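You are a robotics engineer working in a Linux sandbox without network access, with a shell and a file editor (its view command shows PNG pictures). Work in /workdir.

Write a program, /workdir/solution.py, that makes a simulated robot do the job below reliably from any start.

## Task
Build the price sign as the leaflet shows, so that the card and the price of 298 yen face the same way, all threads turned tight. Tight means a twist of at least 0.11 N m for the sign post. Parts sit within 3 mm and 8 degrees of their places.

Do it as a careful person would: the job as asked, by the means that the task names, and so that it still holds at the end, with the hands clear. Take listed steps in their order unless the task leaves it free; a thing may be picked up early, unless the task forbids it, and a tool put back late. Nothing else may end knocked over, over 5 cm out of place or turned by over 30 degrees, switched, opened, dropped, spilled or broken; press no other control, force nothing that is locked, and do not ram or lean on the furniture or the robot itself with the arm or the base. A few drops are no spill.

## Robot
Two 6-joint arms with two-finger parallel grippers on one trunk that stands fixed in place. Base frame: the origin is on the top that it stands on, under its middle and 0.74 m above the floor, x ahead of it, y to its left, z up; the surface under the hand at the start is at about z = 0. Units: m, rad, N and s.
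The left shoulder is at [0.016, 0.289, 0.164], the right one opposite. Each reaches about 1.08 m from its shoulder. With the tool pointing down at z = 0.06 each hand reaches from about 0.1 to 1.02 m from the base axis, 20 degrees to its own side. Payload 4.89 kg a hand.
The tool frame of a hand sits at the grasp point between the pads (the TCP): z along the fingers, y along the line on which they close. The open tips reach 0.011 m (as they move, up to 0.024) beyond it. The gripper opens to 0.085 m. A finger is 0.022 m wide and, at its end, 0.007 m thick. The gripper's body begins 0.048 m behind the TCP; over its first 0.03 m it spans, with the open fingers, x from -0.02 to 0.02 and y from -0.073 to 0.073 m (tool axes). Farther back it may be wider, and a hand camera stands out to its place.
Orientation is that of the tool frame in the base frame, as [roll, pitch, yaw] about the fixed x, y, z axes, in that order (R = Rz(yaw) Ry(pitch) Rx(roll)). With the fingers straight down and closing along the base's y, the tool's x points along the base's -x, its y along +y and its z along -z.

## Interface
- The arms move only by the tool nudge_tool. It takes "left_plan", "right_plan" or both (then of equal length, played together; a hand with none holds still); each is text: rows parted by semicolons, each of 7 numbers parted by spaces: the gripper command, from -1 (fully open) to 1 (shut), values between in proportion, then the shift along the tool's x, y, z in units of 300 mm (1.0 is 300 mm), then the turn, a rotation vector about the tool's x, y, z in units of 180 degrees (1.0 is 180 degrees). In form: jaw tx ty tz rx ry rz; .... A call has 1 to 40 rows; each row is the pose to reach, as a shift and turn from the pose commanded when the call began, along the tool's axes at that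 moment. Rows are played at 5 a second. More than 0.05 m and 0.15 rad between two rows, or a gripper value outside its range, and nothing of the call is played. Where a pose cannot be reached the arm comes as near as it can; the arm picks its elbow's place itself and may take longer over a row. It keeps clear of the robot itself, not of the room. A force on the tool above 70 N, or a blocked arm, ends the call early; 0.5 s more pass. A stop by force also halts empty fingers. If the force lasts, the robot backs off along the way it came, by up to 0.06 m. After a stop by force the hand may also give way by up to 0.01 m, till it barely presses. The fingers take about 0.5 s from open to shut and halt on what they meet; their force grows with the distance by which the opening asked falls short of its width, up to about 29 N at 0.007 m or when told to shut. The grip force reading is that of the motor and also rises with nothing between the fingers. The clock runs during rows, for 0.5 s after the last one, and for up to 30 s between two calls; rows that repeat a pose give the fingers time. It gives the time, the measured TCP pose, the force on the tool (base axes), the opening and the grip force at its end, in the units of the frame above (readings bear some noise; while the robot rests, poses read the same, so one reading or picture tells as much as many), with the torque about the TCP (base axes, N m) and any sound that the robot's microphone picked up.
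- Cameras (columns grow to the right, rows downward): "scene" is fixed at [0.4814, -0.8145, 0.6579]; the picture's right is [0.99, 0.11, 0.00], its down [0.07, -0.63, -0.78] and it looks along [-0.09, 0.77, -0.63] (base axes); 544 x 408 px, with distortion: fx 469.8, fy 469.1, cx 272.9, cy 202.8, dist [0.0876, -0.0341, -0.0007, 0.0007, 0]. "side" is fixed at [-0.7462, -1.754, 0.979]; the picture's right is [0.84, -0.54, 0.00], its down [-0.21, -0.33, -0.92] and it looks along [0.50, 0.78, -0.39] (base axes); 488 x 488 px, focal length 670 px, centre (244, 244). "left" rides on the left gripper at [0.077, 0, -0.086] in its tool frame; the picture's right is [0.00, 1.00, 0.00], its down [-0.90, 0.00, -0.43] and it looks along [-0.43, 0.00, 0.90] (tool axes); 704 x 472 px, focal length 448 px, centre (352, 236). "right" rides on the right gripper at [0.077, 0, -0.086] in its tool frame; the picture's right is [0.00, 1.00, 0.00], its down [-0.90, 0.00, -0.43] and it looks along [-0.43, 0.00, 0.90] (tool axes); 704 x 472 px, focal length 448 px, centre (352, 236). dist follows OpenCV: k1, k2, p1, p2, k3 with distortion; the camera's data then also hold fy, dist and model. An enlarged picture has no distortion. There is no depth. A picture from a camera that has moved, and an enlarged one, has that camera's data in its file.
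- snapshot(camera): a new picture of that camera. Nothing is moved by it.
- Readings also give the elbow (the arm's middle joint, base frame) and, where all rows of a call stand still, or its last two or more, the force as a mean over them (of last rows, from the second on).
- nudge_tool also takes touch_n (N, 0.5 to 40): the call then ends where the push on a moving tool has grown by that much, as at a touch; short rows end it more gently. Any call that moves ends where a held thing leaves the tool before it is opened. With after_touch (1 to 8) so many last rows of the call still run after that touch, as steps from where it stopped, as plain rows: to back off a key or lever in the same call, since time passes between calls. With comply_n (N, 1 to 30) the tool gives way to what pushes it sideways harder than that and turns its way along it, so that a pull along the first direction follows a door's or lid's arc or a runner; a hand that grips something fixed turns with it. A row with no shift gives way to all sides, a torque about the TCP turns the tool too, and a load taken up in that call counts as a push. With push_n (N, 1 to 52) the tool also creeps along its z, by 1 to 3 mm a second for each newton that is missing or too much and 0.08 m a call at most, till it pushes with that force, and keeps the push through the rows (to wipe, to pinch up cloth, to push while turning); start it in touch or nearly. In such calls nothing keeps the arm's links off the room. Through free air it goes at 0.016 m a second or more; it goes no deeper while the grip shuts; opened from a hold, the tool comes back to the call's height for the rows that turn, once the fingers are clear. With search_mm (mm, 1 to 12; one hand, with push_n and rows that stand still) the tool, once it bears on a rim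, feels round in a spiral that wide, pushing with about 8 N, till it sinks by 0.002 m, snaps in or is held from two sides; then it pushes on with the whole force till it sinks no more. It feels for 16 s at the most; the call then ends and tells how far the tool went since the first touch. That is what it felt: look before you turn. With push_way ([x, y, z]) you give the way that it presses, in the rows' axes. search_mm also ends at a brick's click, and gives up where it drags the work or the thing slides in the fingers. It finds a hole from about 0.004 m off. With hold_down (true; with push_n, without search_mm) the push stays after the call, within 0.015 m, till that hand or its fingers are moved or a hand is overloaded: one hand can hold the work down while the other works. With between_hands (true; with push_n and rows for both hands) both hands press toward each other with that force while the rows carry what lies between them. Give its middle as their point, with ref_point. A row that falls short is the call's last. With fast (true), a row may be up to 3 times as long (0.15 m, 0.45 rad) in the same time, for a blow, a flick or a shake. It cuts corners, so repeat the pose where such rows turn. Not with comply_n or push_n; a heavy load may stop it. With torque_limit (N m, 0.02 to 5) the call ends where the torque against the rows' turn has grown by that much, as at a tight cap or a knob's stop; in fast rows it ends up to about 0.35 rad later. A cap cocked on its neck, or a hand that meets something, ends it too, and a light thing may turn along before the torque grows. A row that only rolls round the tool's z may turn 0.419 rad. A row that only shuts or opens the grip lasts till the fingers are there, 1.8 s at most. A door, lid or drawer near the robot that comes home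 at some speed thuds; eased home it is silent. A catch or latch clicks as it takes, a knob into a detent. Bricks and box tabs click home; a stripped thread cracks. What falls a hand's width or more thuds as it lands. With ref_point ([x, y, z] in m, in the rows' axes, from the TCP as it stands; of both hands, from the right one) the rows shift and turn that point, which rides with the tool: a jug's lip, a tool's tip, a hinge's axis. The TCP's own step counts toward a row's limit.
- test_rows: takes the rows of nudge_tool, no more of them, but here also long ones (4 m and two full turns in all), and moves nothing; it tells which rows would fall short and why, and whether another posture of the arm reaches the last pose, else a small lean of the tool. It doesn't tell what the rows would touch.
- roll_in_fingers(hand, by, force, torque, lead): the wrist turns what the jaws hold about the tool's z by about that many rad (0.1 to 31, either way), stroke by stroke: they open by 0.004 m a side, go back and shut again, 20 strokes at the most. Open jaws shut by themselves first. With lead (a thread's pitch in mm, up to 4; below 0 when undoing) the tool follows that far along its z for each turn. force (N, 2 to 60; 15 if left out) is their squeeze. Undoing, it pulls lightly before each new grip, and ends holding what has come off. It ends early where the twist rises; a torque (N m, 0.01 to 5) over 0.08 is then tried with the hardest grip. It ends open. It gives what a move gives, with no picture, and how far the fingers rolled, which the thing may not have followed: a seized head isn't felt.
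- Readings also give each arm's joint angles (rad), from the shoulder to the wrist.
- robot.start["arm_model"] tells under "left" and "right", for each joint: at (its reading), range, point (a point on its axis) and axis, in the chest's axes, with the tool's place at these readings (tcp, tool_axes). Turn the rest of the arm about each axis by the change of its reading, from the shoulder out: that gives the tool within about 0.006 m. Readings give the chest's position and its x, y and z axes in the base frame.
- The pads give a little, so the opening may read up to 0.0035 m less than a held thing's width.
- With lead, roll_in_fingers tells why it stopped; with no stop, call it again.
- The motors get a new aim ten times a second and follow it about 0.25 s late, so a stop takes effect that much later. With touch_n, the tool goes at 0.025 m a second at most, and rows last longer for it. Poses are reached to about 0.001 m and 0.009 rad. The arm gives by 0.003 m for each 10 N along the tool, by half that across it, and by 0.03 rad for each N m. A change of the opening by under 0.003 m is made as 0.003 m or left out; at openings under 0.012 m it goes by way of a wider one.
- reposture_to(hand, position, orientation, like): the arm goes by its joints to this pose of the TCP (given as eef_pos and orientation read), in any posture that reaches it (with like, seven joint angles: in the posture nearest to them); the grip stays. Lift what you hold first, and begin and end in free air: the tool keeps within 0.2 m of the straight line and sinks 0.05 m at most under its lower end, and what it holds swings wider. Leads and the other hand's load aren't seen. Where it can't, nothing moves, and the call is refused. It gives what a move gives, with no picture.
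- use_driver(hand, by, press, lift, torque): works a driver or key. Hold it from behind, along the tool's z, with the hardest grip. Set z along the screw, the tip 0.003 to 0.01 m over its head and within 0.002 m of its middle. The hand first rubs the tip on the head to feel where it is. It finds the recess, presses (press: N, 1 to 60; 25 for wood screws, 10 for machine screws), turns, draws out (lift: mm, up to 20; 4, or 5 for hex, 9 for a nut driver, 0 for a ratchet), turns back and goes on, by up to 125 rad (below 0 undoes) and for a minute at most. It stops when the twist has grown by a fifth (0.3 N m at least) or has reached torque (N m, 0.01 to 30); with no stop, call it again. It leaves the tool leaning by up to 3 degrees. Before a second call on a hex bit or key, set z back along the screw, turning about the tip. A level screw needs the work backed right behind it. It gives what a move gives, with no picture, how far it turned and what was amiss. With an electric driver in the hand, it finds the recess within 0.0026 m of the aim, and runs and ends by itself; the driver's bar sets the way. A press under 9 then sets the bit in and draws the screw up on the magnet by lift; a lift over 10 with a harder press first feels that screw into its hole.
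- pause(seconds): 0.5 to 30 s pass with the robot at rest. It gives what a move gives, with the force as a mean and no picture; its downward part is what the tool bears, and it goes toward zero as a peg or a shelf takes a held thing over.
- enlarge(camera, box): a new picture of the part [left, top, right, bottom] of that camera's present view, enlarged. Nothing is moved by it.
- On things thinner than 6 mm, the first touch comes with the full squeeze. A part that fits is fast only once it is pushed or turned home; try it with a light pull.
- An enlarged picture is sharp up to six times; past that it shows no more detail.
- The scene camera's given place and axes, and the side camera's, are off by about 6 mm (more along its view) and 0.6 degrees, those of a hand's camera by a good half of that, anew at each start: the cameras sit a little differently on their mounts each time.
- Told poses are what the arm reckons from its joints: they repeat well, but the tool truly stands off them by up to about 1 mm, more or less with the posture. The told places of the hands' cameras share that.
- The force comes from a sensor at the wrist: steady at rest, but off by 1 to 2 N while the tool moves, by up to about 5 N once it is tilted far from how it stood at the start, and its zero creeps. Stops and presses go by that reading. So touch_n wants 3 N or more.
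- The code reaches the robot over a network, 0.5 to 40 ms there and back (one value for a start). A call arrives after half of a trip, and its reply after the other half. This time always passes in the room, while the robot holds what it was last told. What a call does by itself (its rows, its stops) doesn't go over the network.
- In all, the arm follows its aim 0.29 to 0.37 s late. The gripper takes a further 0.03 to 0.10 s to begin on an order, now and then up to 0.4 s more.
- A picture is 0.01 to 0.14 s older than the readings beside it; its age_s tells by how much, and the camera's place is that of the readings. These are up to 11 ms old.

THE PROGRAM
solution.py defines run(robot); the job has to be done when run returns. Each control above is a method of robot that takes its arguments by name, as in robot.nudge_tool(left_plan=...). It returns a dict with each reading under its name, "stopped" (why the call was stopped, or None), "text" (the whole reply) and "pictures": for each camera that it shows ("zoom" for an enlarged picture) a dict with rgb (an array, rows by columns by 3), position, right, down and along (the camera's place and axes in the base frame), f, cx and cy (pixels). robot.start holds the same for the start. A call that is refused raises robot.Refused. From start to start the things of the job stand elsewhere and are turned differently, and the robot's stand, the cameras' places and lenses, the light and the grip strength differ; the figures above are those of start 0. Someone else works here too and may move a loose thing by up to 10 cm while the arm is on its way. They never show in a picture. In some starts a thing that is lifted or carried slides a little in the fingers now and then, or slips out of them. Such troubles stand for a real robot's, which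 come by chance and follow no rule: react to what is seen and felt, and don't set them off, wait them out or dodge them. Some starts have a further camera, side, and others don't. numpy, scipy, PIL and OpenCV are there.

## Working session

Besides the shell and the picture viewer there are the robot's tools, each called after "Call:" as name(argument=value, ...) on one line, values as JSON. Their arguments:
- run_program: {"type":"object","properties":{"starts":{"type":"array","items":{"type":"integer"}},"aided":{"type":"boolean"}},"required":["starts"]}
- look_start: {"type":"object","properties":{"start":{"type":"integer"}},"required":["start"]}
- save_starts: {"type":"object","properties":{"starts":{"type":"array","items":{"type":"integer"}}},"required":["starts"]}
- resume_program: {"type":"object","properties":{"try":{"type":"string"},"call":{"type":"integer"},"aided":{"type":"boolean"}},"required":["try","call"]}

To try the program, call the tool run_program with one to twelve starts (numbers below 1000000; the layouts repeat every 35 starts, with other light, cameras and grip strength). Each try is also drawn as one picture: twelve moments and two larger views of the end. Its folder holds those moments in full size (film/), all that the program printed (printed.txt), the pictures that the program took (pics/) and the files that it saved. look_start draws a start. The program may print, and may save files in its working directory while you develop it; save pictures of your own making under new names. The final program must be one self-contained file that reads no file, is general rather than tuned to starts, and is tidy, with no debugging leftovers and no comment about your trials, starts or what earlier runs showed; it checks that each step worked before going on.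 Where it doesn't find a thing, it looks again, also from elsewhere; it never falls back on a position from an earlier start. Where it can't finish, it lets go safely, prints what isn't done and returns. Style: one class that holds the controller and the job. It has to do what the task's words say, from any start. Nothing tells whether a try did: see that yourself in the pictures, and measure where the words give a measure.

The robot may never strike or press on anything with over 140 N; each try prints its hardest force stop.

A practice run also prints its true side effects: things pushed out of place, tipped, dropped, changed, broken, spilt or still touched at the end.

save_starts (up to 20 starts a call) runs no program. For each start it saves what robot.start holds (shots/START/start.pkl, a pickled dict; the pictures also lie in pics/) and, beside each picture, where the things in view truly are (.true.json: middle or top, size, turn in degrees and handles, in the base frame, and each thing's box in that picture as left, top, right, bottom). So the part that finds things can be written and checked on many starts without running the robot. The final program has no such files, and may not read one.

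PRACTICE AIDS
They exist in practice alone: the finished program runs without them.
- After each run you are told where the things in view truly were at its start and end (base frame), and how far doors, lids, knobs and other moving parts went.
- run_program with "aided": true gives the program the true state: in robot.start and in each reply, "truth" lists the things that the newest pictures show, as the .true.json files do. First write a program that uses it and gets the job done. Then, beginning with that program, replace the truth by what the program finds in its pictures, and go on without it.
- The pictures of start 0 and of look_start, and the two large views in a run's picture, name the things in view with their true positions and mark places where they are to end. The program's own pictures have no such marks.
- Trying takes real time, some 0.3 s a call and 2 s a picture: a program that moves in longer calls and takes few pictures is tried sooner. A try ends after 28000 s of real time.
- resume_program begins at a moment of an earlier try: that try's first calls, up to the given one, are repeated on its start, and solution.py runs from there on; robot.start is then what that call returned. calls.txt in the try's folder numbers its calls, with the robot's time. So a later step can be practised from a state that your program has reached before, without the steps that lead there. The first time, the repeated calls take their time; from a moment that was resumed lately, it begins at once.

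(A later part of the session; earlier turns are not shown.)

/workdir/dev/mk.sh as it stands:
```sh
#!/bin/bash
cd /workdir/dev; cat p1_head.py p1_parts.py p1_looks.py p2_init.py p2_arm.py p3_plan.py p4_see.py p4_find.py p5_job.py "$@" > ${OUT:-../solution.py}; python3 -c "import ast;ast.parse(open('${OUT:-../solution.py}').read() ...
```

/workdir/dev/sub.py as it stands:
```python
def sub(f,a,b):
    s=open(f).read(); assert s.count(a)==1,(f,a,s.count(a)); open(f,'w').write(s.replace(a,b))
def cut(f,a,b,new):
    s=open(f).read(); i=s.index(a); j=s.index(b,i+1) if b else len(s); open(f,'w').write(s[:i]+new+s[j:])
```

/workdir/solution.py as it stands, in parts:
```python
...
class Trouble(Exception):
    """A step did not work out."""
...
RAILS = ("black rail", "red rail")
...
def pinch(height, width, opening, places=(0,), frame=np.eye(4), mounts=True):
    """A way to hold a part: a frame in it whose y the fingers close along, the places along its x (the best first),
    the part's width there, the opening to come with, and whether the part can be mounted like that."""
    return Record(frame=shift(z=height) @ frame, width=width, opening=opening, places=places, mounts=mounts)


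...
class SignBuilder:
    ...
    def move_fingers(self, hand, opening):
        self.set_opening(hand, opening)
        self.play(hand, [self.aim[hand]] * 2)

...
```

```bash
cd /workdir/dev; cat p5_job.py; grep -n "def move_fingers" -B2 -A22 p2_arm.py; grep -n "def set_opening" -A12 p2_arm.py
```

```text
    # ------------------------------------------------------------------ taking

    def look_at_part(self, hand, part):
        """Measures anew where the part stands; tells whether it is about where it was thought to be."""
        views, holder = [self.picture(hand)], part.holder
        if holder:
            fit = self.locate_on_table(views, holder.kind, holder.pose, 0.002, 0.004, holder)
            if fit.count > 40 and fit.share < 0.25:
                return False
            if fit.count > 40 and fit.share > 0.7:
                self.place(holder, fit.pose)
        if holder and part.kind in LEANING:
            fit = self.locate_seated(views, part, part.pose)
        else:
            fit = self.locate_on_table(views, part.kind, part.pose, 0.002, 0.005, part)
        is_seen = fit.share > (SURE if stands(part.pose) else 0.4)
        if is_seen:
            self.place(part, fit.pose)
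        return is_seen

    def find_again(self, part, places):
        """Seeks a part that is lost; it may face any way now."""
        self.seek(part, self.empty_slots(part)[::2] if part.kind == "tile" else places + [part.home] * bool(part.home))
        if part.kind in PRINTS:
            # What cannot be read where it lies is read once it has been set aside.
            with suppress(Trouble):
                self.read([part])

    def approach(self, part, target):
        """Brings a hand just over the part and looks at it on the way; begins anew if it is not there any more."""
        for _ in range(5):
            demands = [(1, 8, 0)] * (not stands(part.pose)) + [(2, 16, -0.02), (np.inf, 16, -0.02)]
            way = next(filter(None, (self.choose_grasp(part, target, *demand) for demand in demands)), None)
            if way is None:
                self.misses.clear()
                raise Trouble(f"no hand gets at the {part.name}")
            hand = way.hand
            self.misses.append(way.tool)
            self.make_way(hand, way.park)
            self.set_opening(hand, way.pinch.opening)
            self.travel(hand, self.stand_off(way.tool))
            if self.look_at_part(hand, part):
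                grasp = part.pose @ inverse(way.grip)
                self.follow(hand, self.through([self.aim[hand], self.stand_off(grasp), shift(z=0.03) @ grasp], 0.03))
                if self.look_at_part(hand, part):
                    return way
                self.go(hand, self.stand_off(grasp))
            self.find_again(part, [])
        raise Trouble(f"the {part.name} is never where it was seen")

    def take(self, part, target):
        """Lifts the part; tells with which hand, and whether that grip can mount it."""
        if part.kind == "card" and abs(part.pose[2, 1]) > 0.6:
            return self.scoop(part), False
        way = self.approach(part, target)
        hand, grasp = way.hand, part.pose @ inverse(way.grip)
        self.play(hand, self.line(self.aim[hand], grasp, 0.005) + [grasp], touch_n=8)
        if self.tool(hand)[2, 3] > grasp[2, 3] + 0.0025:
            raise Trouble(f"the fingers met something on their way to the {part.name}")
        self.move_fingers(hand, 0)
        self.held[hand], part.holder, part.pinch = part, None, way.pinch
        part.grip = part.first_grip = self.squared(inverse(self.tool(hand)) @ part.pose, part)
        self.check_hold(hand)
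        self.go(hand, shift(z=0.03) @ grasp, 0.012)
        self.check_hold(hand)
        self.misses.clear()
        return hand, way.direct

    @staticmethod
    def squared(grip, part):
        """The grip as the pads make it: the part midway between them and flush with them."""
        frame = grip @ part.pinch.frame
        side = np.array([0, 1.0 if part.kind in ROUND_KINDS and part.pinch.frame[2, 2] > 0.5 else np.sign(frame[1, 1]), 0])
        axis = unit(frame[:3, 2] * [1, 0, 1])
        square = shift(frame[0, 3], 0, frame[2, 3])
        square[:3, :3] = np.c_[np.cross(side, axis), side, axis]
        return square @ inverse(part.pinch.frame)

    def has_hold(self, hand):
        return abs(self.opening(hand) - self.held[hand].pinch.width) < 0.003 + 0.02 * self.held[hand].pinch.width

    def check_hold(self, hand):
        if not self.has_hold(hand):
            raise Trouble(f"the {self.held[hand].name} is not between the fingers")

    def find_load(self, view, hand):
        """The best fit of a held part that may have slid down or swung between the pads, with the grip that it shows;
        its share is 0 if the picture cannot tell."""
        part, tool, is_own = self.held[hand], self.tool(hand), view.hand == hand
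        frame, fits = part.pinch.frame, []
        may_swing = part.kind in (*RAILS, "post") or not is_own or not part.pinch.mounts
        freedom = 0.0002 if is_own and part.pinch.mounts else 0.003, 0.0004, 0.004, 0.004, 0.04 if may_swing else 0.002, 0.003
        guesses = [(part.grip, 0.005 * k, 0) for k in (0, -1, *range(1, 8))] + [(part.first_grip, 0, 0)]
        guesses += [(part.grip, 0, 0.15 * k) for k in range(-6, 7) if k and may_swing]
        for grip, drop, swing in guesses:
            guess = shift(z=-drop) @ tool @ grip @ frame @ turn(y=swing) @ inverse(frame)
            fit = self.locate([view], part.kind, guess, freedom, 0.009 if swing else 0.0035, part, frame)
            fits.append(fit)
            # A guess loses by how far it departs from the present grip, and by how many of the part's edges it hides.
            fit.rating = fit.share - 0.06 * (len(fits) > 1) - 2 * abs(drop) - 0.1 * abs(swing)
            fit.rating += 0.2 * min(fit.count / max(fits[0].count, 1), 1)
        best = max(fits, key=lambda fit: fit.rating * (fit.count > 12))
        best.grip = self.squared(inverse(tool) @ best.pose, part)
        best.share *= fits[0].count > 12
        return best

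    def look_at_load(self, view, hand):
        """Notes a slide or swing of the held part that its hand's own camera shows; tells whether that camera can tell."""
        part = self.held[hand]
        self.check_hold(hand)
        if part.kind == "card":
            return False
        fit, coarse = self.find_load(view, hand), 2 if part.kind in RAILS else 1
        change = inverse(part.grip) @ fit.grip
        if fit.share > SURE and (abs(change[2, 3]) > 0.0025 * coarse or np.linalg.norm(rotation_vector(change)) > 0.04 * coarse):
            part.grip, part.pose = fit.grip, fit.pose
        return fit.share > 0.65 and part.kind not in RAILS and part.pinch.mounts and abs(part.grip[2, 2]) > 0.85

    def second_look(self, hand, place, final):
        """Measures the held part from the side with the other hand's camera, against what it is to go on."""
        part, other = self.held[hand], OTHER[hand]
        outline = self.corners(part.kind)
        points = np.vstack([moved(part.pose, outline[outline[:, 2] < 0.02] * 1.05),
                            moved(shift(z=place.entry + 0.001) @ final, outline[outline[:, 2] == 0])])
        options = [option for side in (1, -1) for option in self.vantages(other, points, side * self.aim[hand][:3, 1])]
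        self.set_opening(other, FULL_OPENING)
        options.sort(key=lambda option: -option.rating)
        poses = next(filter(None, (self.way_to(other, option.tool) for option in options[:6])), None)
        if poses is None:
            return
        parked = self.aim[other]
        with suppress(Trouble):
            self.follow(other, poses)
        view = self.picture(other)
        self.align(view, place.holder, 0.4)
        fit = self.find_load(view, hand)
        if fit.share > 0.5:
            part.grip, part.pose = fit.grip, fit.pose
        self.travel(other, parked)

    # ------------------------------------------------------------------ picking up the card when it lies flat

    def scoop_way(self, card, pose, spare):
        """How a finger gets under the top edge of the card at this pose and how the shut hand lifts that edge,
        with that much room to spare for the palm; or None."""
        side, ways = np.sign(pose[2, 1]), []
        raised = pose @ turn(x=-side * max(SCOOP_SLOPE - np.arcsin(pose[2, 2]), 0))
        lift = shift(*moved(raised, [0, 0, 0.09]) - moved(pose, [0, 0, 0.09]) + 0.002 * UP)
        for hand, yaw, bearing in product(HANDS, (0, np.pi), PARKS[:2]):
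            held = shift(z=0.09 - SCOOP_DEPTH) @ turn(z=yaw) @ DOWN @ shift(z=-self.tip_reach(SCOOP_OPENING))
            end, under = raised @ held, inverse(lift) @ raised @ shift(y=side * (SCOOP_OPENING / 2 - 0.002)) @ held
            start = shift(*0.01 * unit(pose[:3, 2] * [1, 1, 0])) @ under
            way = Record(hand=hand, park=bearing, start=start, under=under, end=end, grip=inverse(held), pinch=card.pinch)
            spheres = np.vstack([self.hand_shape(tool, SCOOP_OPENING)[-6:] for tool in (start, under)])
            parked = self.park_pose(OTHER[hand], bearing)
            gap = min(self.work_gap(hand, tool, SCOOP_OPENING, parked, card) for tool in (start @ shift(z=-0.06), start, under, end))
            if (gap > -0.004 and self.hand_shape(under, SCOOP_OPENING)[:, 2].min() > 0.005 and self.room_gap(spheres, card) > spare
                    and any(self.placing(hand, card, way, self.pose_of(slot), [0], parked)[1] > 0 for slot in self.empty_slots(card))):
                way.rating = min(gap, 0.003) + 0.0005 * (bearing - abs(self.arm_shape(hand, start).roll))
                ways.append(way)
        return max(ways, key=lambda way: way.rating, default=None)

    def scoop(self, card):
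        """Takes the lying card by its top edge, or by either long edge if its print is hidden; tells with which hand."""
        card.pinch = PINCHES["card"][0]
        for _ in range(3):
            if way := next(filter(None, (self.scoop_way(card, pose, 0.011) for pose in self.readings(card))), None):
                break
            self.lay_on_rack(card)
            self.find_again(card, [])
        else:
            raise Trouble("no finger gets under the card")
        hand = way.hand
        self.make_way(hand, way.park)
        self.set_opening(hand, SCOOP_OPENING)
        self.travel(hand, way.start @ shift(z=-0.06))
        if self.play(hand, self.through([self.aim[hand], way.start, way.under], 0.005) + [way.under], touch_n=8):
            raise Trouble("the fingers met something on their way under the card")
        self.move_fingers(hand, 0)
        self.go(hand, way.end, 0.01)
        self.held[hand], card.holder = card, None
        card.grip = card.first_grip = way.grip
        self.go(hand, shift(z=0.04) @ way.end, 0.012)
        self.check_hold(hand)
        return hand

    def readings(self, card):
        """The poses that the card may have, for all that is known of its print."""
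        return [card.pose] if card.is_read else [card.pose, self.upended(card)]

    def carry_plan(self, card):
        """Poses for the lying card's middle that bring it onto a rack with its top edge jutting out, and both tools in that frame."""
        face_up = card.pose[2, 1] < 0
        middle = shift(z=0.045) @ turn(z=np.pi * (not face_up)) @ inverse(ON_ITS_BACK)
        goals = [rack.pose @ flat(0, 0, 0.023, yaw) @ shift(along, SHAPES[rack.kind][0, 3 + (quarter + 1) % 2] - 0.012) @ turn(z=skew)
                 for rack in (self.the("card rack"), self.the("tile rack")) for quarter, yaw in enumerate(ROUND[::3])
                 for along in ((0,) if quarter % 2 else (0, -0.05, 0.05)) for skew in (0, 0.3, -0.3)]
        pairs = [(pose @ middle, goal) for pose in self.readings(card) for goal in goals]
        pairs.sort(key=lambda pair: apart(*pair) + 0.1 * abs(wrapped(heading(pair[0]) - heading(pair[1]))))

        def has_room(hand, tool, other_tool):
            alone, paired = (self.body_gap(hand, tool, CLAMP_OPENING, other)
                             for other in (self.park_pose(OTHER[hand], PARKS[-1]), other_tool))
            return alone > -0.008 and paired > -0.035 and self.room_gap(
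                np.vstack([self.hand_shape(tool, CLAMP_OPENING), self.arm_shape(hand, tool).bulk]), card) > -0.003

        def is_clear(pose, tools, gap):
            return (self.gap_around(card, pose @ inverse(middle)) > gap
                    and all(has_room(hand, pose @ tools[hand], pose @ tools[OTHER[hand]]) for hand in tools))
        for start, goal in pairs:
            if not is_clear(shift(z=0.004) @ goal, {}, 0.003) or not self.scoop_way(card, goal @ inverse(middle), 0.018):
                continue
            for *yaws, end in product((0, np.pi), repeat=3):
                tools = {hand: turn(z=end + side) @ flat(-0.096, 0, self.tip_reach(CLAMP_OPENING) - 0.002, yaw) @ DOWN
                         for hand, side, yaw in zip(HANDS, (0, np.pi), yaws)}
                for height in (0.06, 0.1, 0.2) if is_clear(start, tools, -1) and is_clear(goal, tools, -1) else ():
                    keys = [start, self.at_height(start, height), self.at_height(goal, height), goal]
                    if all(is_clear(pose, tools, 0.015) for pose in self.line(*keys[1:3], 0.03)):
                        for step in np.arange(0.006, 0.036, 0.002):
                            if len(poses := self.through(keys, step)) < 35:
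                                return [start] * 5 + poses + [goal], tools
        raise Trouble("the two hands find no way to lift the card")

    def lay_on_rack(self, card):
        """Clamps the lying card between the sides of the finger tips of both hands and lays it on a rack."""
        poses, tools = self.carry_plan(card)
        beside = {hand: poses[0] @ shift(np.sign(tool[0, 3]) * 0.005, 0, -0.002) @ tool for hand, tool in tools.items()}
        self.make_way("right", PARKS[0])
        for hand in ("right", "left"):
            self.set_opening(hand, CLAMP_OPENING)
            self.travel(hand, beside[hand] @ shift(z=-0.03))
        rows = {}
        for hand in HANDS:
            if self.play(hand, self.line(self.aim[hand], beside[hand], 0.003) + [beside[hand]], touch_n=3):
                self.play(hand, [self.aim[hand] @ shift(z=-0.001)] * 2)
            if self.tool(hand)[2, 3] > beside[hand][2, 3] + 0.009:
                raise Trouble("a finger does not get down beside the card")
            rows |= self.plan(hand, [pose @ inverse(poses[0]) @ self.aim[hand] for pose in poses])
        self.reading = self.robot.nudge_tool(**rows, push_n=18, between_hands=True)
        self.aim = {hand: self.tool(hand) for hand in HANDS}
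        card.pose = poses[-1] @ inverse(poses[0]) @ card.pose
        for hand in HANDS:
            outward = unit((self.aim[hand] - self.aim[OTHER[hand]])[:3, 3])
            self.go(hand, shift(*0.008 * outward + 0.002 * UP) @ self.aim[hand], 0.004)
        for hand in HANDS:
            self.go(hand, shift(z=0.06) @ self.aim[hand])

    # ------------------------------------------------------------------ putting in place

    def lookout(self, hand, goal, entry):
        """The tool's pose for a look at the goal: over it, or beside it if the held part would hide it."""
< truncated lines 252-384 >
...  for place in islice(self.free_spots(hand, part, resting(part.kind, turn(*rotation_vector(DOWN @ part.grip)))), 40):
            if poses := self.way_within_reach(hand, shift(z=0.05) @ place.seat @ inverse(part.grip)):
                self.follow(hand, poses)
                goal = place.seat
                break
        self.lower(hand, shift(z=-0.01) @ goal, 4)
        self.let_go(hand, part.pose)

    # ------------------------------------------------------------------ screwing a post on

    def run_down(self, hand, post):
        """Rolls the rod of a post that stands on its stud between the upright fingers till its thread is snug."""
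        hold, yaw = PINCHES["post"][0], heading(self.aim[hand] @ turn(z=np.pi / 2)) - np.pi / 2
        rod = flat(*post.pose[:3, 3], yaw) @ hold.frame @ DOWN @ shift(z=-PINCH_DEPTH)
        off = inverse(rod) @ self.aim[hand]
        if abs(off[2, 3]) > 0.006 or off[2, 2] < np.cos(0.05):
            self.move_fingers(hand, hold.opening)
            self.play(hand, self.line(self.aim[hand], rod, 0.005) + [rod], touch_n=8)
        for _ in range(4):
            self.reading = self.robot.roll_in_fingers(hand=hand, by=12.0, force=20, torque=0.09, lead=1.25)
            self.aim[hand] = self.tool(hand)
            self.set_opening(hand, self.opening(hand))
            if self.reading["stopped"]:
                break
        post.is_snug = "twist" in (self.reading["stopped"] or "")
        if not post.is_snug:
            raise Trouble("the post's thread does not take")

    def sleeve_grip(self, post):
        """The hand, its park for the other arm and its pose on the post's thick sleeve that leave most room to turn."""
        def rating(option):
            hand, bearing, tool = option
            poses = [self.about(post, -angle) @ tool @ shift(z=-back) for angle in (0, 0.3, 0.6) for back in (0, 0.03, 0.07)]
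            gap = min(self.work_gap(hand, pose, 0.045, self.park_pose(OTHER[hand], bearing), post) for pose in poses)
            roll = rotation_vector(inverse(tool) @ self.aim[hand])[2]
            return min(gap, 0.012) + 0.002 * (hand == self.busy) + 0.001 * bearing - 0.003 * abs(roll)
        centre = shift(*post.pose[:3, 3] + 0.026 * UP)
        tools = [centre @ turn(z=yaw) @ turn(y=-0.66) @ DOWN @ shift(0.004, 0, -PINCH_DEPTH) for yaw in np.arange(24) * np.pi / 12]
        return max(product(HANDS, PARKS[:2], tools), key=rating)

    @staticmethod
    def about(post, angle):
        return shift(*post.pose[:3, 3]) @ turn(z=angle) @ shift(*-post.pose[:3, 3])

    def twist(self, hand, post):
        """The torque that the post puts on the hand, about the post's axis."""
        lever = self.tool(hand)[:3, 3] - post.pose[:3, 3]
        return self.reading[hand + "_torque"][2] + np.cross(lever, self.force(hand))[2]

    def mean_twist(self, hand, post, count):
        twists = [self.twist(hand, post)]
        for _ in range(count - 1):
            self.reading = self.robot.pause(seconds=0.5)
            twists.append(self.twist(hand, post))
        return np.mean(twists)

    def tighten(self, post):
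        """Turns the post by its sleeve, which gives the fingers more hold than the rod, to the firm end of its thread."""
        for stroke in range(4):
            hand, bearing, tool = self.sleeve_grip(post)
            self.make_way(hand, bearing)
            self.set_opening(hand, 0.045)
            self.travel(hand, tool @ shift(z=-0.07))
            self.go(hand, tool @ shift(z=-0.03), 0.02)
            fit = self.locate_with_load([self.picture(hand)], self.sign, (0.002, 0.002, 0, 0, 0, 0.02), 0.005)
            if fit.share < 0.35 or apart(fit.pose @ post.seat, post.pose) > 0.004:
                raise Trouble("the foot is not where it was")
            if self.play(hand, self.line(self.aim[hand], tool, 0.005) + [tool], touch_n=8):
                raise Trouble("the fingers met something on their way to the post's sleeve")
            zero, twists = self.mean_twist(hand, post, 6), [0.0]
            self.move_fingers(hand, 0)
            for angle in np.linspace(0.033, 0.6, 18):
                self.play(hand, [self.about(post, -angle) @ tool] * 3)
                twists.append(self.mean_twist(hand, post, 2) - zero)
                if min(twists[-2:]) > FIRM:
                    break
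            self.move_fingers(hand, 0.045)
            self.go(hand, self.aim[hand] @ shift(z=-0.07), 0.02)
            if min(twists[-2:]) > FIRM or stroke and np.mean(twists[-6:]) > TIGHT:
                return
        raise Trouble("the post does not get tight")

    def screw_home(self, post, target):
        """Runs a post that stands on its stud down, unless that is done, and tightens it."""
        if not post.is_snug:
            hand = self.approach(post, target).hand
            self.run_down(hand, post)
            self.draw_back(hand)
        self.place(post, self.pose_of(target))
        self.tighten(post)

    # ------------------------------------------------------------------ the job

    def is_home(self, part, place):
        off = inverse(place.seat) @ part.seat if part.holder is place.holder else shift(1)
        play = 0.003, 0.003, BEARING["post"][1] if part.kind == "post" else 0.003
        return (np.abs(off[:3, 3]) < play).all() and off[2, 2] > np.cos(0.1) and (part.kind not in LEANING or off[0, 0] > 0)

    def sits(self, views, part, least=0):
        """Tells whether the pictures show the part where it was put; None if fewer points of its edges are in their sight."""
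        fit = self.locate_seated(views, part, part.pose)
        is_there = fit.share > (SURE if part.kind in ROUND_KINDS else 0.4) and np.abs((fit.pose - part.pose)[:3, 3]).max() < 0.003
        return bool(is_there) if fit.count >= least else None

    def loose_steps(self):
        """The done steps whose parts could be knocked off the sign; the red rail shuts in what is under it."""
        steps = [step for step in self.steps if step.is_done and step.name not in ("post", "black rail")]
        return steps[max((index for index, step in enumerate(steps) if step.name == "red rail"), default=0):]

    def inspect(self):
        """Looks the sign over from its front or back; the step of a part that has gone from it is to be done again."""
        unseen, views = self.loose_steps(), []
        while unseen and len(views) < 3:
            facing = self.sign.pose[:3, 1] * (1 if len(views) == 1 else -1)
            points = np.vstack([moved(step.part.pose, self.corners(step.part.kind)) for step in unseen]) + 0.026 * facing
            views.append(self.picture(self.go_and_look(points, facing, views)))
            if not self.align(views[-1], self.sign, 0.65):
                self.seek_holder(self.sign, views[-1:])
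                self.align(views[-1], self.sign, 0.4)
            unseen = [step for step in unseen if not self.sits(views[-1:], step.part, 20)]
        self.is_in_doubt = False
        gone = [step for step in unseen if self.sits(views, step.part, 25) is False]
        for step in gone:
            step.is_done, step.part.holder = False, None
        if gone:
            raise Trouble(f"the {gone[0].name} is no longer in its place")

    def straighten(self, hand, hold):
        """The card has play in its slot: pinches the flag as it was held, over the slot, till the card stands upright."""
        card, tool, against = self.the("card"), self.sign.pose @ hold, 0.0
        if np.linalg.norm((self.aim[hand] - tool)[:3, 3]) > 0.07:
            self.make_way(hand, self.best_park(hand, [tool]))
            self.set_opening(hand, 0.03)
            self.travel(hand, tool @ shift(z=-0.06))
        for pinches in range(5):
            views = [self.picture(hand)]
            self.confirm(views, self.sign)
            fit = self.locate_seated(views, card, card.pose)
            if fit.share < 0.5 or abs(fit.lean) < (0.016 if pinches < 3 else 0.028):
                return
            against += 0.025 * fit.lean * (pinches > 0)
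            tool = shift(*against * card.pose[:3, 1]) @ self.sign.pose @ hold
            self.set_opening(hand, 0.03)
            self.go(hand, tool @ shift(z=-0.05))
            if self.play(hand, self.line(self.aim[hand], tool, 0.005) + [tool], touch_n=8):
                raise Trouble("the fingers met something on their way to the flag")
            for opening in (0, 0.008, 0.026):
                self.move_fingers(hand, opening)
            self.go(hand, tool @ shift(z=-0.06), 0.02)
        raise Trouble("the card does not stay upright")

    def lies_on_foot(self, part):
        return not part.holder and self.distance_to(self.sign, moved(part.pose, self.corners(part.kind)) * [1, 1, 0]).min() < 0.012

    def bring(self, part, target):
        """Takes the part in a grip that suits its place and puts it there. A sign that may have been upset is looked over
        first, once the part is off it."""
        for _ in range(6):
            if self.is_in_doubt and not self.lies_on_foot(part):
                self.inspect()
            hand, direct = self.take(part, target)
            if direct and part.is_read and not self.is_in_doubt:
                break
            self.set_aside(hand, target)
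        else:
            raise Trouble(f"no grip on the {part.name} suits its place")
        goal = self.put(hand, target)
        if part.kind == "post":
            self.run_down(hand, part)
        if part.kind == "flag":
            lean = shift(*(self.pose_of(target) - goal)[:3, 3])
            goal = lean @ goal
            self.go(hand, lean @ self.aim[hand], 0.002)
            self.flag_hold = hand, inverse(self.sign.pose) @ self.aim[hand]
        self.let_go(hand, goal, self.sign)
        if not self.sits([self.picture(hand)], part):
            raise Trouble(f"the {part.name} did not stay in its place")

    def still_holds(self, hand):
        """Tells whether the hand has its part yet; opens the fingers if it has lost it."""
        part = self.held[hand]
        if part:
            self.play(hand, [self.aim[hand]] * 3)
            if not self.has_hold(hand):
                self.held[hand], part.pose = None, self.at_height(part.pose, 0)
                self.move_fingers(hand, part.pinch.opening)
        return bool(self.held[hand])

    def free_hands(self, target=None):
        """After a mishap: puts down what is still held and draws the hands back."""
        for hand in HANDS:
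            with suppress(*self.mishaps):
                if self.still_holds(hand):
                    self.set_aside(hand, target)
            if self.still_holds(hand):
                self.put_down(hand)
            if self.aim[hand][2, 3] < 0.25:
                self.draw_back(hand)

    def mount(self, step):
        """Does a step of the leaflet, from wherever an earlier try has left its part."""
        if step.part:
            self.free_hands(step)
            self.find_again(step.part, [step])
        else:
            loose = [thing for thing in self.things if thing.name == step.name and all(thing is not other.part for other in self.steps)]
            step.part = min(loose, key=lambda thing: apart(thing.pose, self.pose_of(step)))
        self.is_in_doubt |= step.name == "red rail"
        if not self.is_home(step.part, step):
            self.bring(step.part, step)
        if step.name == "post":
            self.screw_home(step.part, step)
        if self.steps_left() == [step] and self.flag_hold:
            self.straighten(*self.flag_hold)
        step.is_done = True
        if not self.steps_left():
            self.inspect()

    def attempt(self, step):
        """One try at a step; gives the job up once the step has failed too often or for too long."""
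        began = self.reading["clock"]
        try:
            self.mount(step)
        except self.mishaps as mishap:
            print(f"{step.name}: {mishap}")
            self.is_in_doubt = bool(self.loose_steps())
            step.failures.append(self.reading["clock"] - began)
            if len(step.failures) > 9 or sum(step.failures) > PATIENCE:
                raise Trouble(f"the {step.name} could not be mounted") from mishap

    def steps_left(self):
        return [step for step in self.steps if not step.is_done]

    def build(self):
        """Does the leaflet's steps in their order, as far as they succeed, and leaves the hands empty and clear."""
        try:
            self.survey()
            for step in self.steps:
                step.holder = self.sign
            while self.steps_left():
                self.attempt(self.steps_left()[0])
        except self.mishaps as mishap:
            print(f"Giving up: {mishap}.")
            with suppress(*self.mishaps):
                self.free_hands()
        for hand in HANDS:
            with suppress(*self.mishaps):
                self.park(hand)
        left = ", ".join(step.name for step in self.steps_left())
        print(f"Not done: {left}." if left else "The sign is built.")
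124-        self.jaw[hand] = float(np.clip(1 - 2 * opening / FULL_OPENING, -1, 1))
125-
126:    def move_fingers(self, hand, opening):
127-        self.set_opening(hand, opening)
128-        self.play(hand, [self.aim[hand]] * 2)
129-
130-    @staticmethod
131-    def line(start, goal, step=0.045, spin=None, pivot=None):
132-        """Poses from start to goal: straight, or round the pivot; spin is the turn about the upright."""
133-        if spin is None:
134-            spin = rotation_vector(goal @ inverse(start))[2]
135-        rest = rotation_vector(inverse(start) @ turn(z=-spin) @ goal)
136-        a, b = start[:3, 3], goal[:3, 3]
137-        length = np.linalg.norm(b - a)
138-        if pivot is not None:
139-            from_pivot, to_pivot = complex(*(a - pivot)[:2]), complex(*(b - pivot)[:2])
140-            sweep = np.log(to_pivot / from_pivot)
141-            length = np.hypot(abs(sweep) * max(abs(from_pivot), abs(to_pivot)), b[2] - a[2])
142-        count = int(np.ceil(max(length / step, (abs(spin) + np.linalg.norm(rest)) / 0.135, 1)))
143-        shares = np.arange(1, count + 1) / count
144-        if count > 1:
145-            shares = np.r_[0.4 / count, shares[:-1], 1 - 0.4 / count, 1]
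146-        poses = []
147-        for share in shares:
148-            pose = turn(z=spin * share) @ start @ turn(*rest * share)
122:    def set_opening(self, hand, opening):
123-        """Chooses the opening that the next rows ask for."""
124-        self.jaw[hand] = float(np.clip(1 - 2 * opening / FULL_OPENING, -1, 1))
125-
126-    def move_fingers(self, hand, opening):
127-        self.set_opening(hand, opening)
128-        self.play(hand, [self.aim[hand]] * 2)
129-
130-    @staticmethod
131-    def line(start, goal, step=0.045, spin=None, pivot=None):
132-        """Poses from start to goal: straight, or round the pivot; spin is the turn about the upright."""
133-        if spin is None:
134-            spin = rotation_vector(goal @ inverse(start))[2]
```

```bash
cd /workdir/dev; cat p1_head.py p1_parts.py | head -330
```

```text
"""Builds the price sign of the leaflet with two arms and their hand cameras.

Poses are 4 x 4 matrices. A part's frame has its origin in the middle of its underside, z up, x along its
length (the way its print is read) and its printed face toward -y. The sign's frame is that of its foot.
"""
from contextlib import contextmanager, suppress
from functools import cache
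from itertools import chain, islice, product

import cv2
import numpy as np
from scipy.ndimage import gaussian_filter1d, map_coordinates
from scipy.optimize import linear_sum_assignment
from scipy.spatial.transform import Rotation

HANDS = ("left", "right")
OTHER = {"left": "right", "right": "left"}
MIRROR = {"left": np.array([1.0, -1.0, 1.0]), "right": np.ones(3)}
UP = np.array([0.0, 0.0, 1.0])
DOWN = np.diag([-1.0, 1.0, -1.0, 1.0])
FULL_OPENING = 0.0852
FINGER_BEADS = 14

# The right arm; the left one is its mirror image.
ARM_BASE = np.array([0.06, -0.42, 0.164])
UPPER_ARM, FOREARM, WRIST_LINK, WRIST_OFFSET, HAND_LENGTH = 0.425, 0.392, 0.1, 0.134, 0.242


class Record:
    """A plain bundle of named values."""

    def __init__(self, **values):
        vars(self).update(values)


class Trouble(Exception):
    """A step did not work out."""


def shift(x=0.0, y=0.0, z=0.0):
    pose = np.eye(4)
    pose[:3, 3] = x, y, z
    return pose


def turn(x=0.0, y=0.0, z=0.0):
    pose = np.eye(4)
    pose[:3, :3] = Rotation.from_rotvec([x, y, z]).as_matrix()
    return pose


def flat(x, y, z=0.0, yaw=0.0):
    return shift(x, y, z) @ turn(z=yaw)


def moved(pose, points):
    return np.asarray(points) @ pose[:3, :3].T + pose[:3, 3]


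def inverse(pose):
    return np.linalg.inv(pose)


def rotation_vector(pose):
    return Rotation.from_matrix(pose[:3, :3]).as_rotvec()


def heading(pose):
    return np.arctan2(pose[1, 0], pose[0, 0])


def wrapped(angle, period=2 * np.pi):
    return (angle + period / 2) % period - period / 2


def apart(a, b):
    """Level distance between the origins of two poses."""
    return np.hypot(*(a[:2, 3] - b[:2, 3]))


def stands(pose):
    return pose[2, 2] > 0.95


def unit(v):
    return v / np.maximum(np.linalg.norm(v, axis=-1, keepdims=True), 1e-12)


def beads(a, b, radius, count):
    """Spheres (x, y, z, radius) on the line from a to b."""
    centres = np.linspace(a, b, count)
    return np.c_[centres, np.full(count, radius)]


def box(length, width, bottom, top, x=0.0, y=0.0):
    """A solid: its middle, its half sizes and whether it is round."""
    return x, y, (bottom + top) / 2, length / 2, width / 2, (top - bottom) / 2, 0


def drum(diameter, bottom, top, x=0.0):
    return x, 0, (bottom + top) / 2, diameter / 2, diameter / 2, (top - bottom) / 2, 1


CAMERA_TILT = 0.4447
CAMERA = shift(0.077, 0, -0.086) @ turn(y=-CAMERA_TILT) @ turn(z=np.pi / 2)
FOCAL_LENGTH, PICTURE_SIZE = 448.0, np.array([704, 472])
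TRUNK = np.vstack([beads([0, 0, 0.01], [0, 0, 0.04], 0.047, 2), beads([-0.1, 0, 0.09], [0.04, 0, 0.09], 0.035, 5),
                   beads([0.02, 0, 0.1], [-0.22, 0, 0.8], 0.028, 22)])

STUDS = (-0.105, 0.105)
RAIL = [box(0.21, 0.017, 0, 0.022), *(drum(0.025, 0, 0.022, x) for x in STUDS)]
SHAPES = {kind: np.array(solids) for kind, solids in {
    "foot": [box(0.26, 0.09, 0, 0.01), *(drum(0.008, 0.01, 0.021, x) for x in STUDS)],
    "post": [drum(0.022, 0, 0.04), drum(0.01, 0.04, 0.151)],
    "black rail": RAIL,
    "red rail": RAIL,
    "tile": [box(0.036, 0.005, 0, 0.056)],
    "tube": [drum(0.022, 0, 0.052)],
    "cap": [drum(0.022, 0, 0.026)],
    "card": [box(0.17, 0.004, 0, 0.09)],
    "flag": [box(0.04, 0.018, 0, 0.016), box(0.058, 0.004, 0.016, 0.065)],
    "peg block": [box(0.15, 0.06, 0, 0.012)],
    "tile rack": [box(0.26, 0.044, 0, 0.02)],
    "card rack": [box(0.2, 0.06, 0, 0.02)],
    "leaflet": [box(0.42, 0.19 - y, 0, 0.023 + y * 1.45, y=0.095 + y / 2) for y in np.arange(12) * 0.0152],
}.items()}

ROUND = np.arange(12) * np.pi / 6
ROUND_KINDS = ("post", "tube", "cap")
RAILS = ("black rail", "red rail")
LEANING = ("tile", "card")
# The turns about the upright after which a part looks the same.
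TURNS = {**dict.fromkeys(ROUND_KINDS, ROUND), **dict.fromkeys((*RAILS, "flag"), (0, np.pi)), **dict.fromkeys(LEANING, (0,))}


def pinch(height, width, opening, places=(0,), frame=np.eye(4), mounts=True):
    """A way to hold a part: a frame in it whose y the fingers close along, the places along its x (the best first),
    the part's width there, the opening to come with, and whether the part can be mounted like that."""
    return Record(frame=shift(z=height) @ frame, width=width, opening=opening, places=places, mounts=mounts)


ENDWISE, EDGEWISE = turn(x=np.pi / 2), turn(z=np.pi / 2)
# A part that stands is taken by its first pinch.
PINCHES = {
    "post": [pinch(0.119, 0.01, 0.032), pinch(0.026, 0.022, 0.042, mounts=False),
             *(pinch(height, 0.01, 0.022, mounts=False) for height in (0.058, 0.082))],
    **dict.fromkeys(RAILS, [pinch(0.016, 0.017, 0.036, (0, -0.04, 0.04, -0.07, 0.07)),
                            pinch(0.011, 0.022, 0.034, (0, -0.04, 0.04, -0.07, 0.07), ENDWISE, mounts=False)]),
    "tile": [pinch(0.037, 0.005, 0.022), pinch(0.019, 0.005, 0.022, mounts=False),
             pinch(0.028, 0.056, 0.068, frame=ENDWISE, mounts=False),
             *(pinch(height, 0.036, 0.046, frame=EDGEWISE, mounts=False) for height in (0.043, 0.028, 0.013))],
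    "tube": [pinch(0.033, 0.022, 0.042), pinch(0.026, 0.052, 0.068, frame=ENDWISE, mounts=False)],
    "cap": [pinch(0.0155, 0.022, 0.042), pinch(0.013, 0.026, 0.042, frame=ENDWISE, mounts=False)],
    "card": [pinch(0.062, 0.004, 0.026), *(pinch(height, 0.004, 0.032, (0, -0.06, 0.06), mounts=False) for height in (0.025, 0.065))],
    "flag": [pinch(0.037, 0.004, 0.026, (0, -0.012, 0.012)), pinch(0.0416, 0.058, 0.072, frame=EDGEWISE, mounts=False)],
}
SLOTS = (-0.0642, -0.0214, 0.0214, 0.0642)
RACK_SLOTS = (-0.1, -0.05, 0, 0.05, 0.1)
PEGS = (-0.04, 0.04)
# The leaflet's steps: the part, its seat along and above the foot, and how far it slides in.
STEPS = [*(("post", x, 0.01, 0.011) for x in STUDS),
         ("black rail", 0, 0.05, 0.111),
         *((f"tile {mark}", x, 0.056, 0.016) for mark, x in zip(("2", "9", "8", "yen"), SLOTS)),
         *(("tube", x, 0.072, 0.089) for x in STUDS),
         ("red rail", 0, 0.124, 0.037),
         *(("cap", x, 0.146, 0.015) for x in STUDS),
         ("card", 0, 0.13, 0.016),
         ("flag", 0, 0.208, 0.012)]
# How far over its seat a part may bear and count as put in; a post first meets its thread.
BEARING = {"post": (0.0018, 0.007), **dict.fromkeys(RAILS, (-0.005, 0.01))}
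# Twists on a post: with a margin over what counts as tight, and at the firm end of its thread.
TIGHT, FIRM = 0.135, 0.24
# The seconds after which a step is not tried anew.
PATIENCE = 1000
PINCH_DEPTH = 0.012
# The slope of a finger that goes under the lying card, and how far it goes.
SCOOP_SLOPE, SCOOP_DEPTH = np.radians(32), 0.02
SCOOP_OPENING, CLAMP_OPENING = 0.023, 0.02
TILTS = np.radians([0, 12, -12, 24, -24, 36, -36, 45, -45, 54, -54, 63, -63])
ALL_TILTS = np.radians(np.arange(-180, 180, 9))
PARKS = (-0.9, -1.5, -2.2)
LEVELS = (0.15, 0.2, 0.25, 0.3, 0.35, 0.42)
```

```bash
cd /workdir/dev; python3 - <<'E'
from sub import sub
sub('p5_job.py','''            raise Trouble(f"the fingers met something on their way to the {part.name}")
        self.move_fingers(hand, 0)
''','''            raise Trouble(f"the fingers met something on their way to the {part.name}")
        if part.kind in RAILS:
            # Fingers that shut at full speed would strike the stiff rail hard.
            self.move_fingers(hand, way.pinch.width + 0.0035)
        self.move_fingers(hand, 0)
''')
E
printf '\n\ndef run(robot):\n    SignBuilder(robot).build()\n' > p6_run.py; ./mk.sh p6_run.py; python3 tidy.py; tail -12 ../solution.py; wc ../solution.py; cp ../solution.py bak/final3.py; sed -n 250,390p p5_job.py
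```

```text
unused ['run']
attrs never read set()
2055 lines; longest 137 over 140: 0 over 120: 85
[]
            print(f"Giving up: {mishap}.")
            with suppress(*self.mishaps):
                self.free_hands()
        for hand in HANDS:
            with suppress(*self.mishaps):
                self.park(hand)
        left = ", ".join(step.name for step in self.steps_left())
        print(f"Not done: {left}." if left else "The sign is built.")


def run(robot):
    SignBuilder(robot).build()
  2055  13982 118273 ../solution.py

    # ------------------------------------------------------------------ putting in place

    def lookout(self, hand, goal, entry):
        """The tool's pose for a look at the goal: over it, or beside it if the held part would hide it."""
        part = self.held[hand]
        over = shift(z=entry + 0.05) @ goal @ inverse(part.grip)
        if part.kind not in RAILS:
            return over
        ahead = unit(over[:3, 0] * [1, 1, 0])
        return max((shift(*0.04 * ahead + side * over[:3, 1] + 0.01 * UP) @ over for side in (0.09, -0.09)),
                   key=lambda tool: min(self.travel_gaps(hand, tool)[:2]))

    def find_holder(self, hand, holder, views):
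        """Looks for a holder that does not show as it should: from either side with the same hand, then with the other."""
        start = self.aim[hand]
        for side in (0.08, -0.08):
            if poses := self.way_within_reach(hand, shift(*side * start[:3, 1] + 0.06 * UP) @ start):
                self.follow(hand, poses)
                views.append(self.picture(hand))
            if self.track(views, holder):
                return
        self.seek_holder(holder, views)
        self.make_way(hand, PARKS[0])

    def hover(self, hand, place, from_the_side):
        """Brings the held part over its place, wherever that is now, and measures both; gives the part's goal."""
        part, holder, is_found = self.held[hand], place.holder, False
        for _ in range(4):
            angle, gap = self.placing(hand, part, part, holder.pose @ place.seat, TURNS[part.kind])
            if gap < -0.004:
                raise Trouble(f"the {part.name} sits too far askew in the fingers")
            seat, grip = place.seat @ turn(z=angle), part.grip
            self.travel(hand, self.lookout(hand, holder.pose @ seat, place.entry))
            view = self.picture(hand)
            is_plain = self.look_at_load(view, hand)
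            if not self.confirm([view], holder) and not is_found:
                self.find_holder(hand, holder, [view])
                is_found = True
                continue
            goal = holder.pose @ seat
            if part.kind == "flag":
                goal = self.on_card(view, goal)
            if from_the_side or not is_plain:
                self.go(hand, shift(z=place.entry + 0.04) @ goal @ inverse(part.grip) if part.kind in RAILS else self.aim[hand], 0.02)
                self.second_look(hand, place, goal)
            if np.linalg.norm(rotation_vector(inverse(grip) @ part.grip)) < 0.06:
                return goal
        raise Trouble(f"the {part.name} does not get over its place")

    def on_card(self, view, goal):
        """The flag's goal moved onto the card's top edge, as the card leans in its slot."""
        card = self.the("card")
        fit = self.locate_seated([view], card, card.pose)
        edge = moved(inverse(goal) @ fit.pose @ turn(x=fit.lean), [0, 0, 0.09])
        return goal @ shift(y=edge[1] * (fit.share > 0.5))

    def height_over(self, hand, goal):
        return (self.tool(hand) @ self.held[hand].grip)[2, 3] - goal[2, 3]

    def lower(self, hand, goal, force):
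        """Lowers the held part, slowly where it may meet something, till it bears; tells how far above the goal."""
        way, drops = self.height_over(hand, goal) + 0.007, [0.0]
        while drops[-1] < way:
            drops.append(drops[-1] + (0.005 if 0.008 < drops[-1] < way - 0.02 else 0.002))
        self.play(hand, [shift(z=-min(drop, way)) @ self.aim[hand] for drop in drops[1:] + [way]], touch_n=force)
        self.check_hold(hand)
        return self.height_over(hand, goal)

    def feel_in(self, hand):
        """Pushes the held part down on the rim that it bears on and feels round for the opening."""
        self.play(hand, [self.aim[hand]] * 3, push_n=8, search_mm=4, push_way=(-UP @ self.aim[hand][:3, :3]).tolist())
        self.aim[hand] = self.tool(hand)
        self.check_hold(hand)

    def insert(self, hand, goal, entry):
        """Feels the held part into its seat; tells whether it bears there."""
        part = self.held[hand]
        least, most = BEARING.get(part.kind, (-0.005, 0.005))
        mouth = shift(z=entry + 0.006) @ goal @ inverse(part.grip)
        self.go(hand, shift(z=0.04) @ mouth, 0.02)
        if not self.play(hand, self.line(self.aim[hand], mouth, 0.005), touch_n=5):
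            self.play(hand, [shift(*(mouth - self.tool(hand))[:3, 3]) @ self.aim[hand]] * 2)
            self.lower(hand, goal, 5)
        if self.height_over(hand, goal) > max(most, entry - 0.005):
            self.feel_in(hand)
        if self.height_over(hand, goal) > (most if part.kind == "post" else 0.002):
            self.lower(hand, goal, 10)
        if self.height_over(hand, goal) > most and part.kind not in RAILS:
            self.look_at_load(self.picture(hand), hand)
        height = self.height_over(hand, goal)
        if not least < height < most:
            self.go(hand, shift(z=entry + 0.03 - height) @ self.aim[hand], 0.01)
        return least < height < most

    def put(self, hand, place):
        """Carries the held part to a place and puts it in by sight and touch; gives its pose there."""
        for attempt in range(3):
            goal = self.hover(hand, place, attempt > 0)
            if self.insert(hand, goal, place.entry):
                return goal
        raise Trouble(f"the {self.held[hand].name} does not go into its place")

    def let_go(self, hand, pose, holder=None):
        """Opens the fingers and draws back from the part, which stays at this pose on the holder or settles on the table."""
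        part, self.held[hand] = self.held[hand], None
        part.holder = holder
        self.place(part, pose if holder else resting(part.kind, pose)[0])
        self.move_fingers(hand, min(part.pinch.width + 0.014, part.pinch.opening))
        self.draw_back(hand)

    def set_aside(self, hand, target):
        """Puts the held part in a slot or on the table, to take it anew."""
        part = self.held[hand]
        self.look_at_load(self.picture(hand), hand)
        place = self.stopover(hand, target, 1) or self.stopover(hand, None, 1)
        if place is None:
            raise Trouble(f"there is no room to set the {part.name} down")
        if place.holder:
            part.home = place
            self.let_go(hand, self.put(hand, place), place.holder)
            if not part.is_read:
                self.read([part])
        else:
            self.travel(hand, shift(z=0.05) @ place.seat @ inverse(part.grip))
            self.look_at_load(self.picture(hand), hand)
            self.go(hand, shift(z=0.03) @ place.seat @ inverse(part.grip), 0.02)
            self.lower(hand, resting(part.kind, place.seat)[0], 4)
            self.let_go(hand, place.seat)
            if part.kind in RAILS and not (stands(part.pose) and part.is_read):
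                self.find_again(part, [])

    def put_down(self, hand):
        """Lowers the held part onto the table just as it sits in the fingers, or else onto what is under it, and lets go."""
        part = self.held[hand]
        goal, = resting(part.kind, turn(*rotation_vector(part.pose)))
        goal[:2, 3] = part.pose[:2, 3]
        for place in islice(self.free_spots(hand, part, resting(part.kind, turn(*rotation_vector(DOWN @ part.grip)))), 40):
            if poses := self.way_within_reach(hand, shift(z=0.05) @ place.seat @ inverse(part.grip)):
                self.follow(hand, poses)
                goal = place.seat
```

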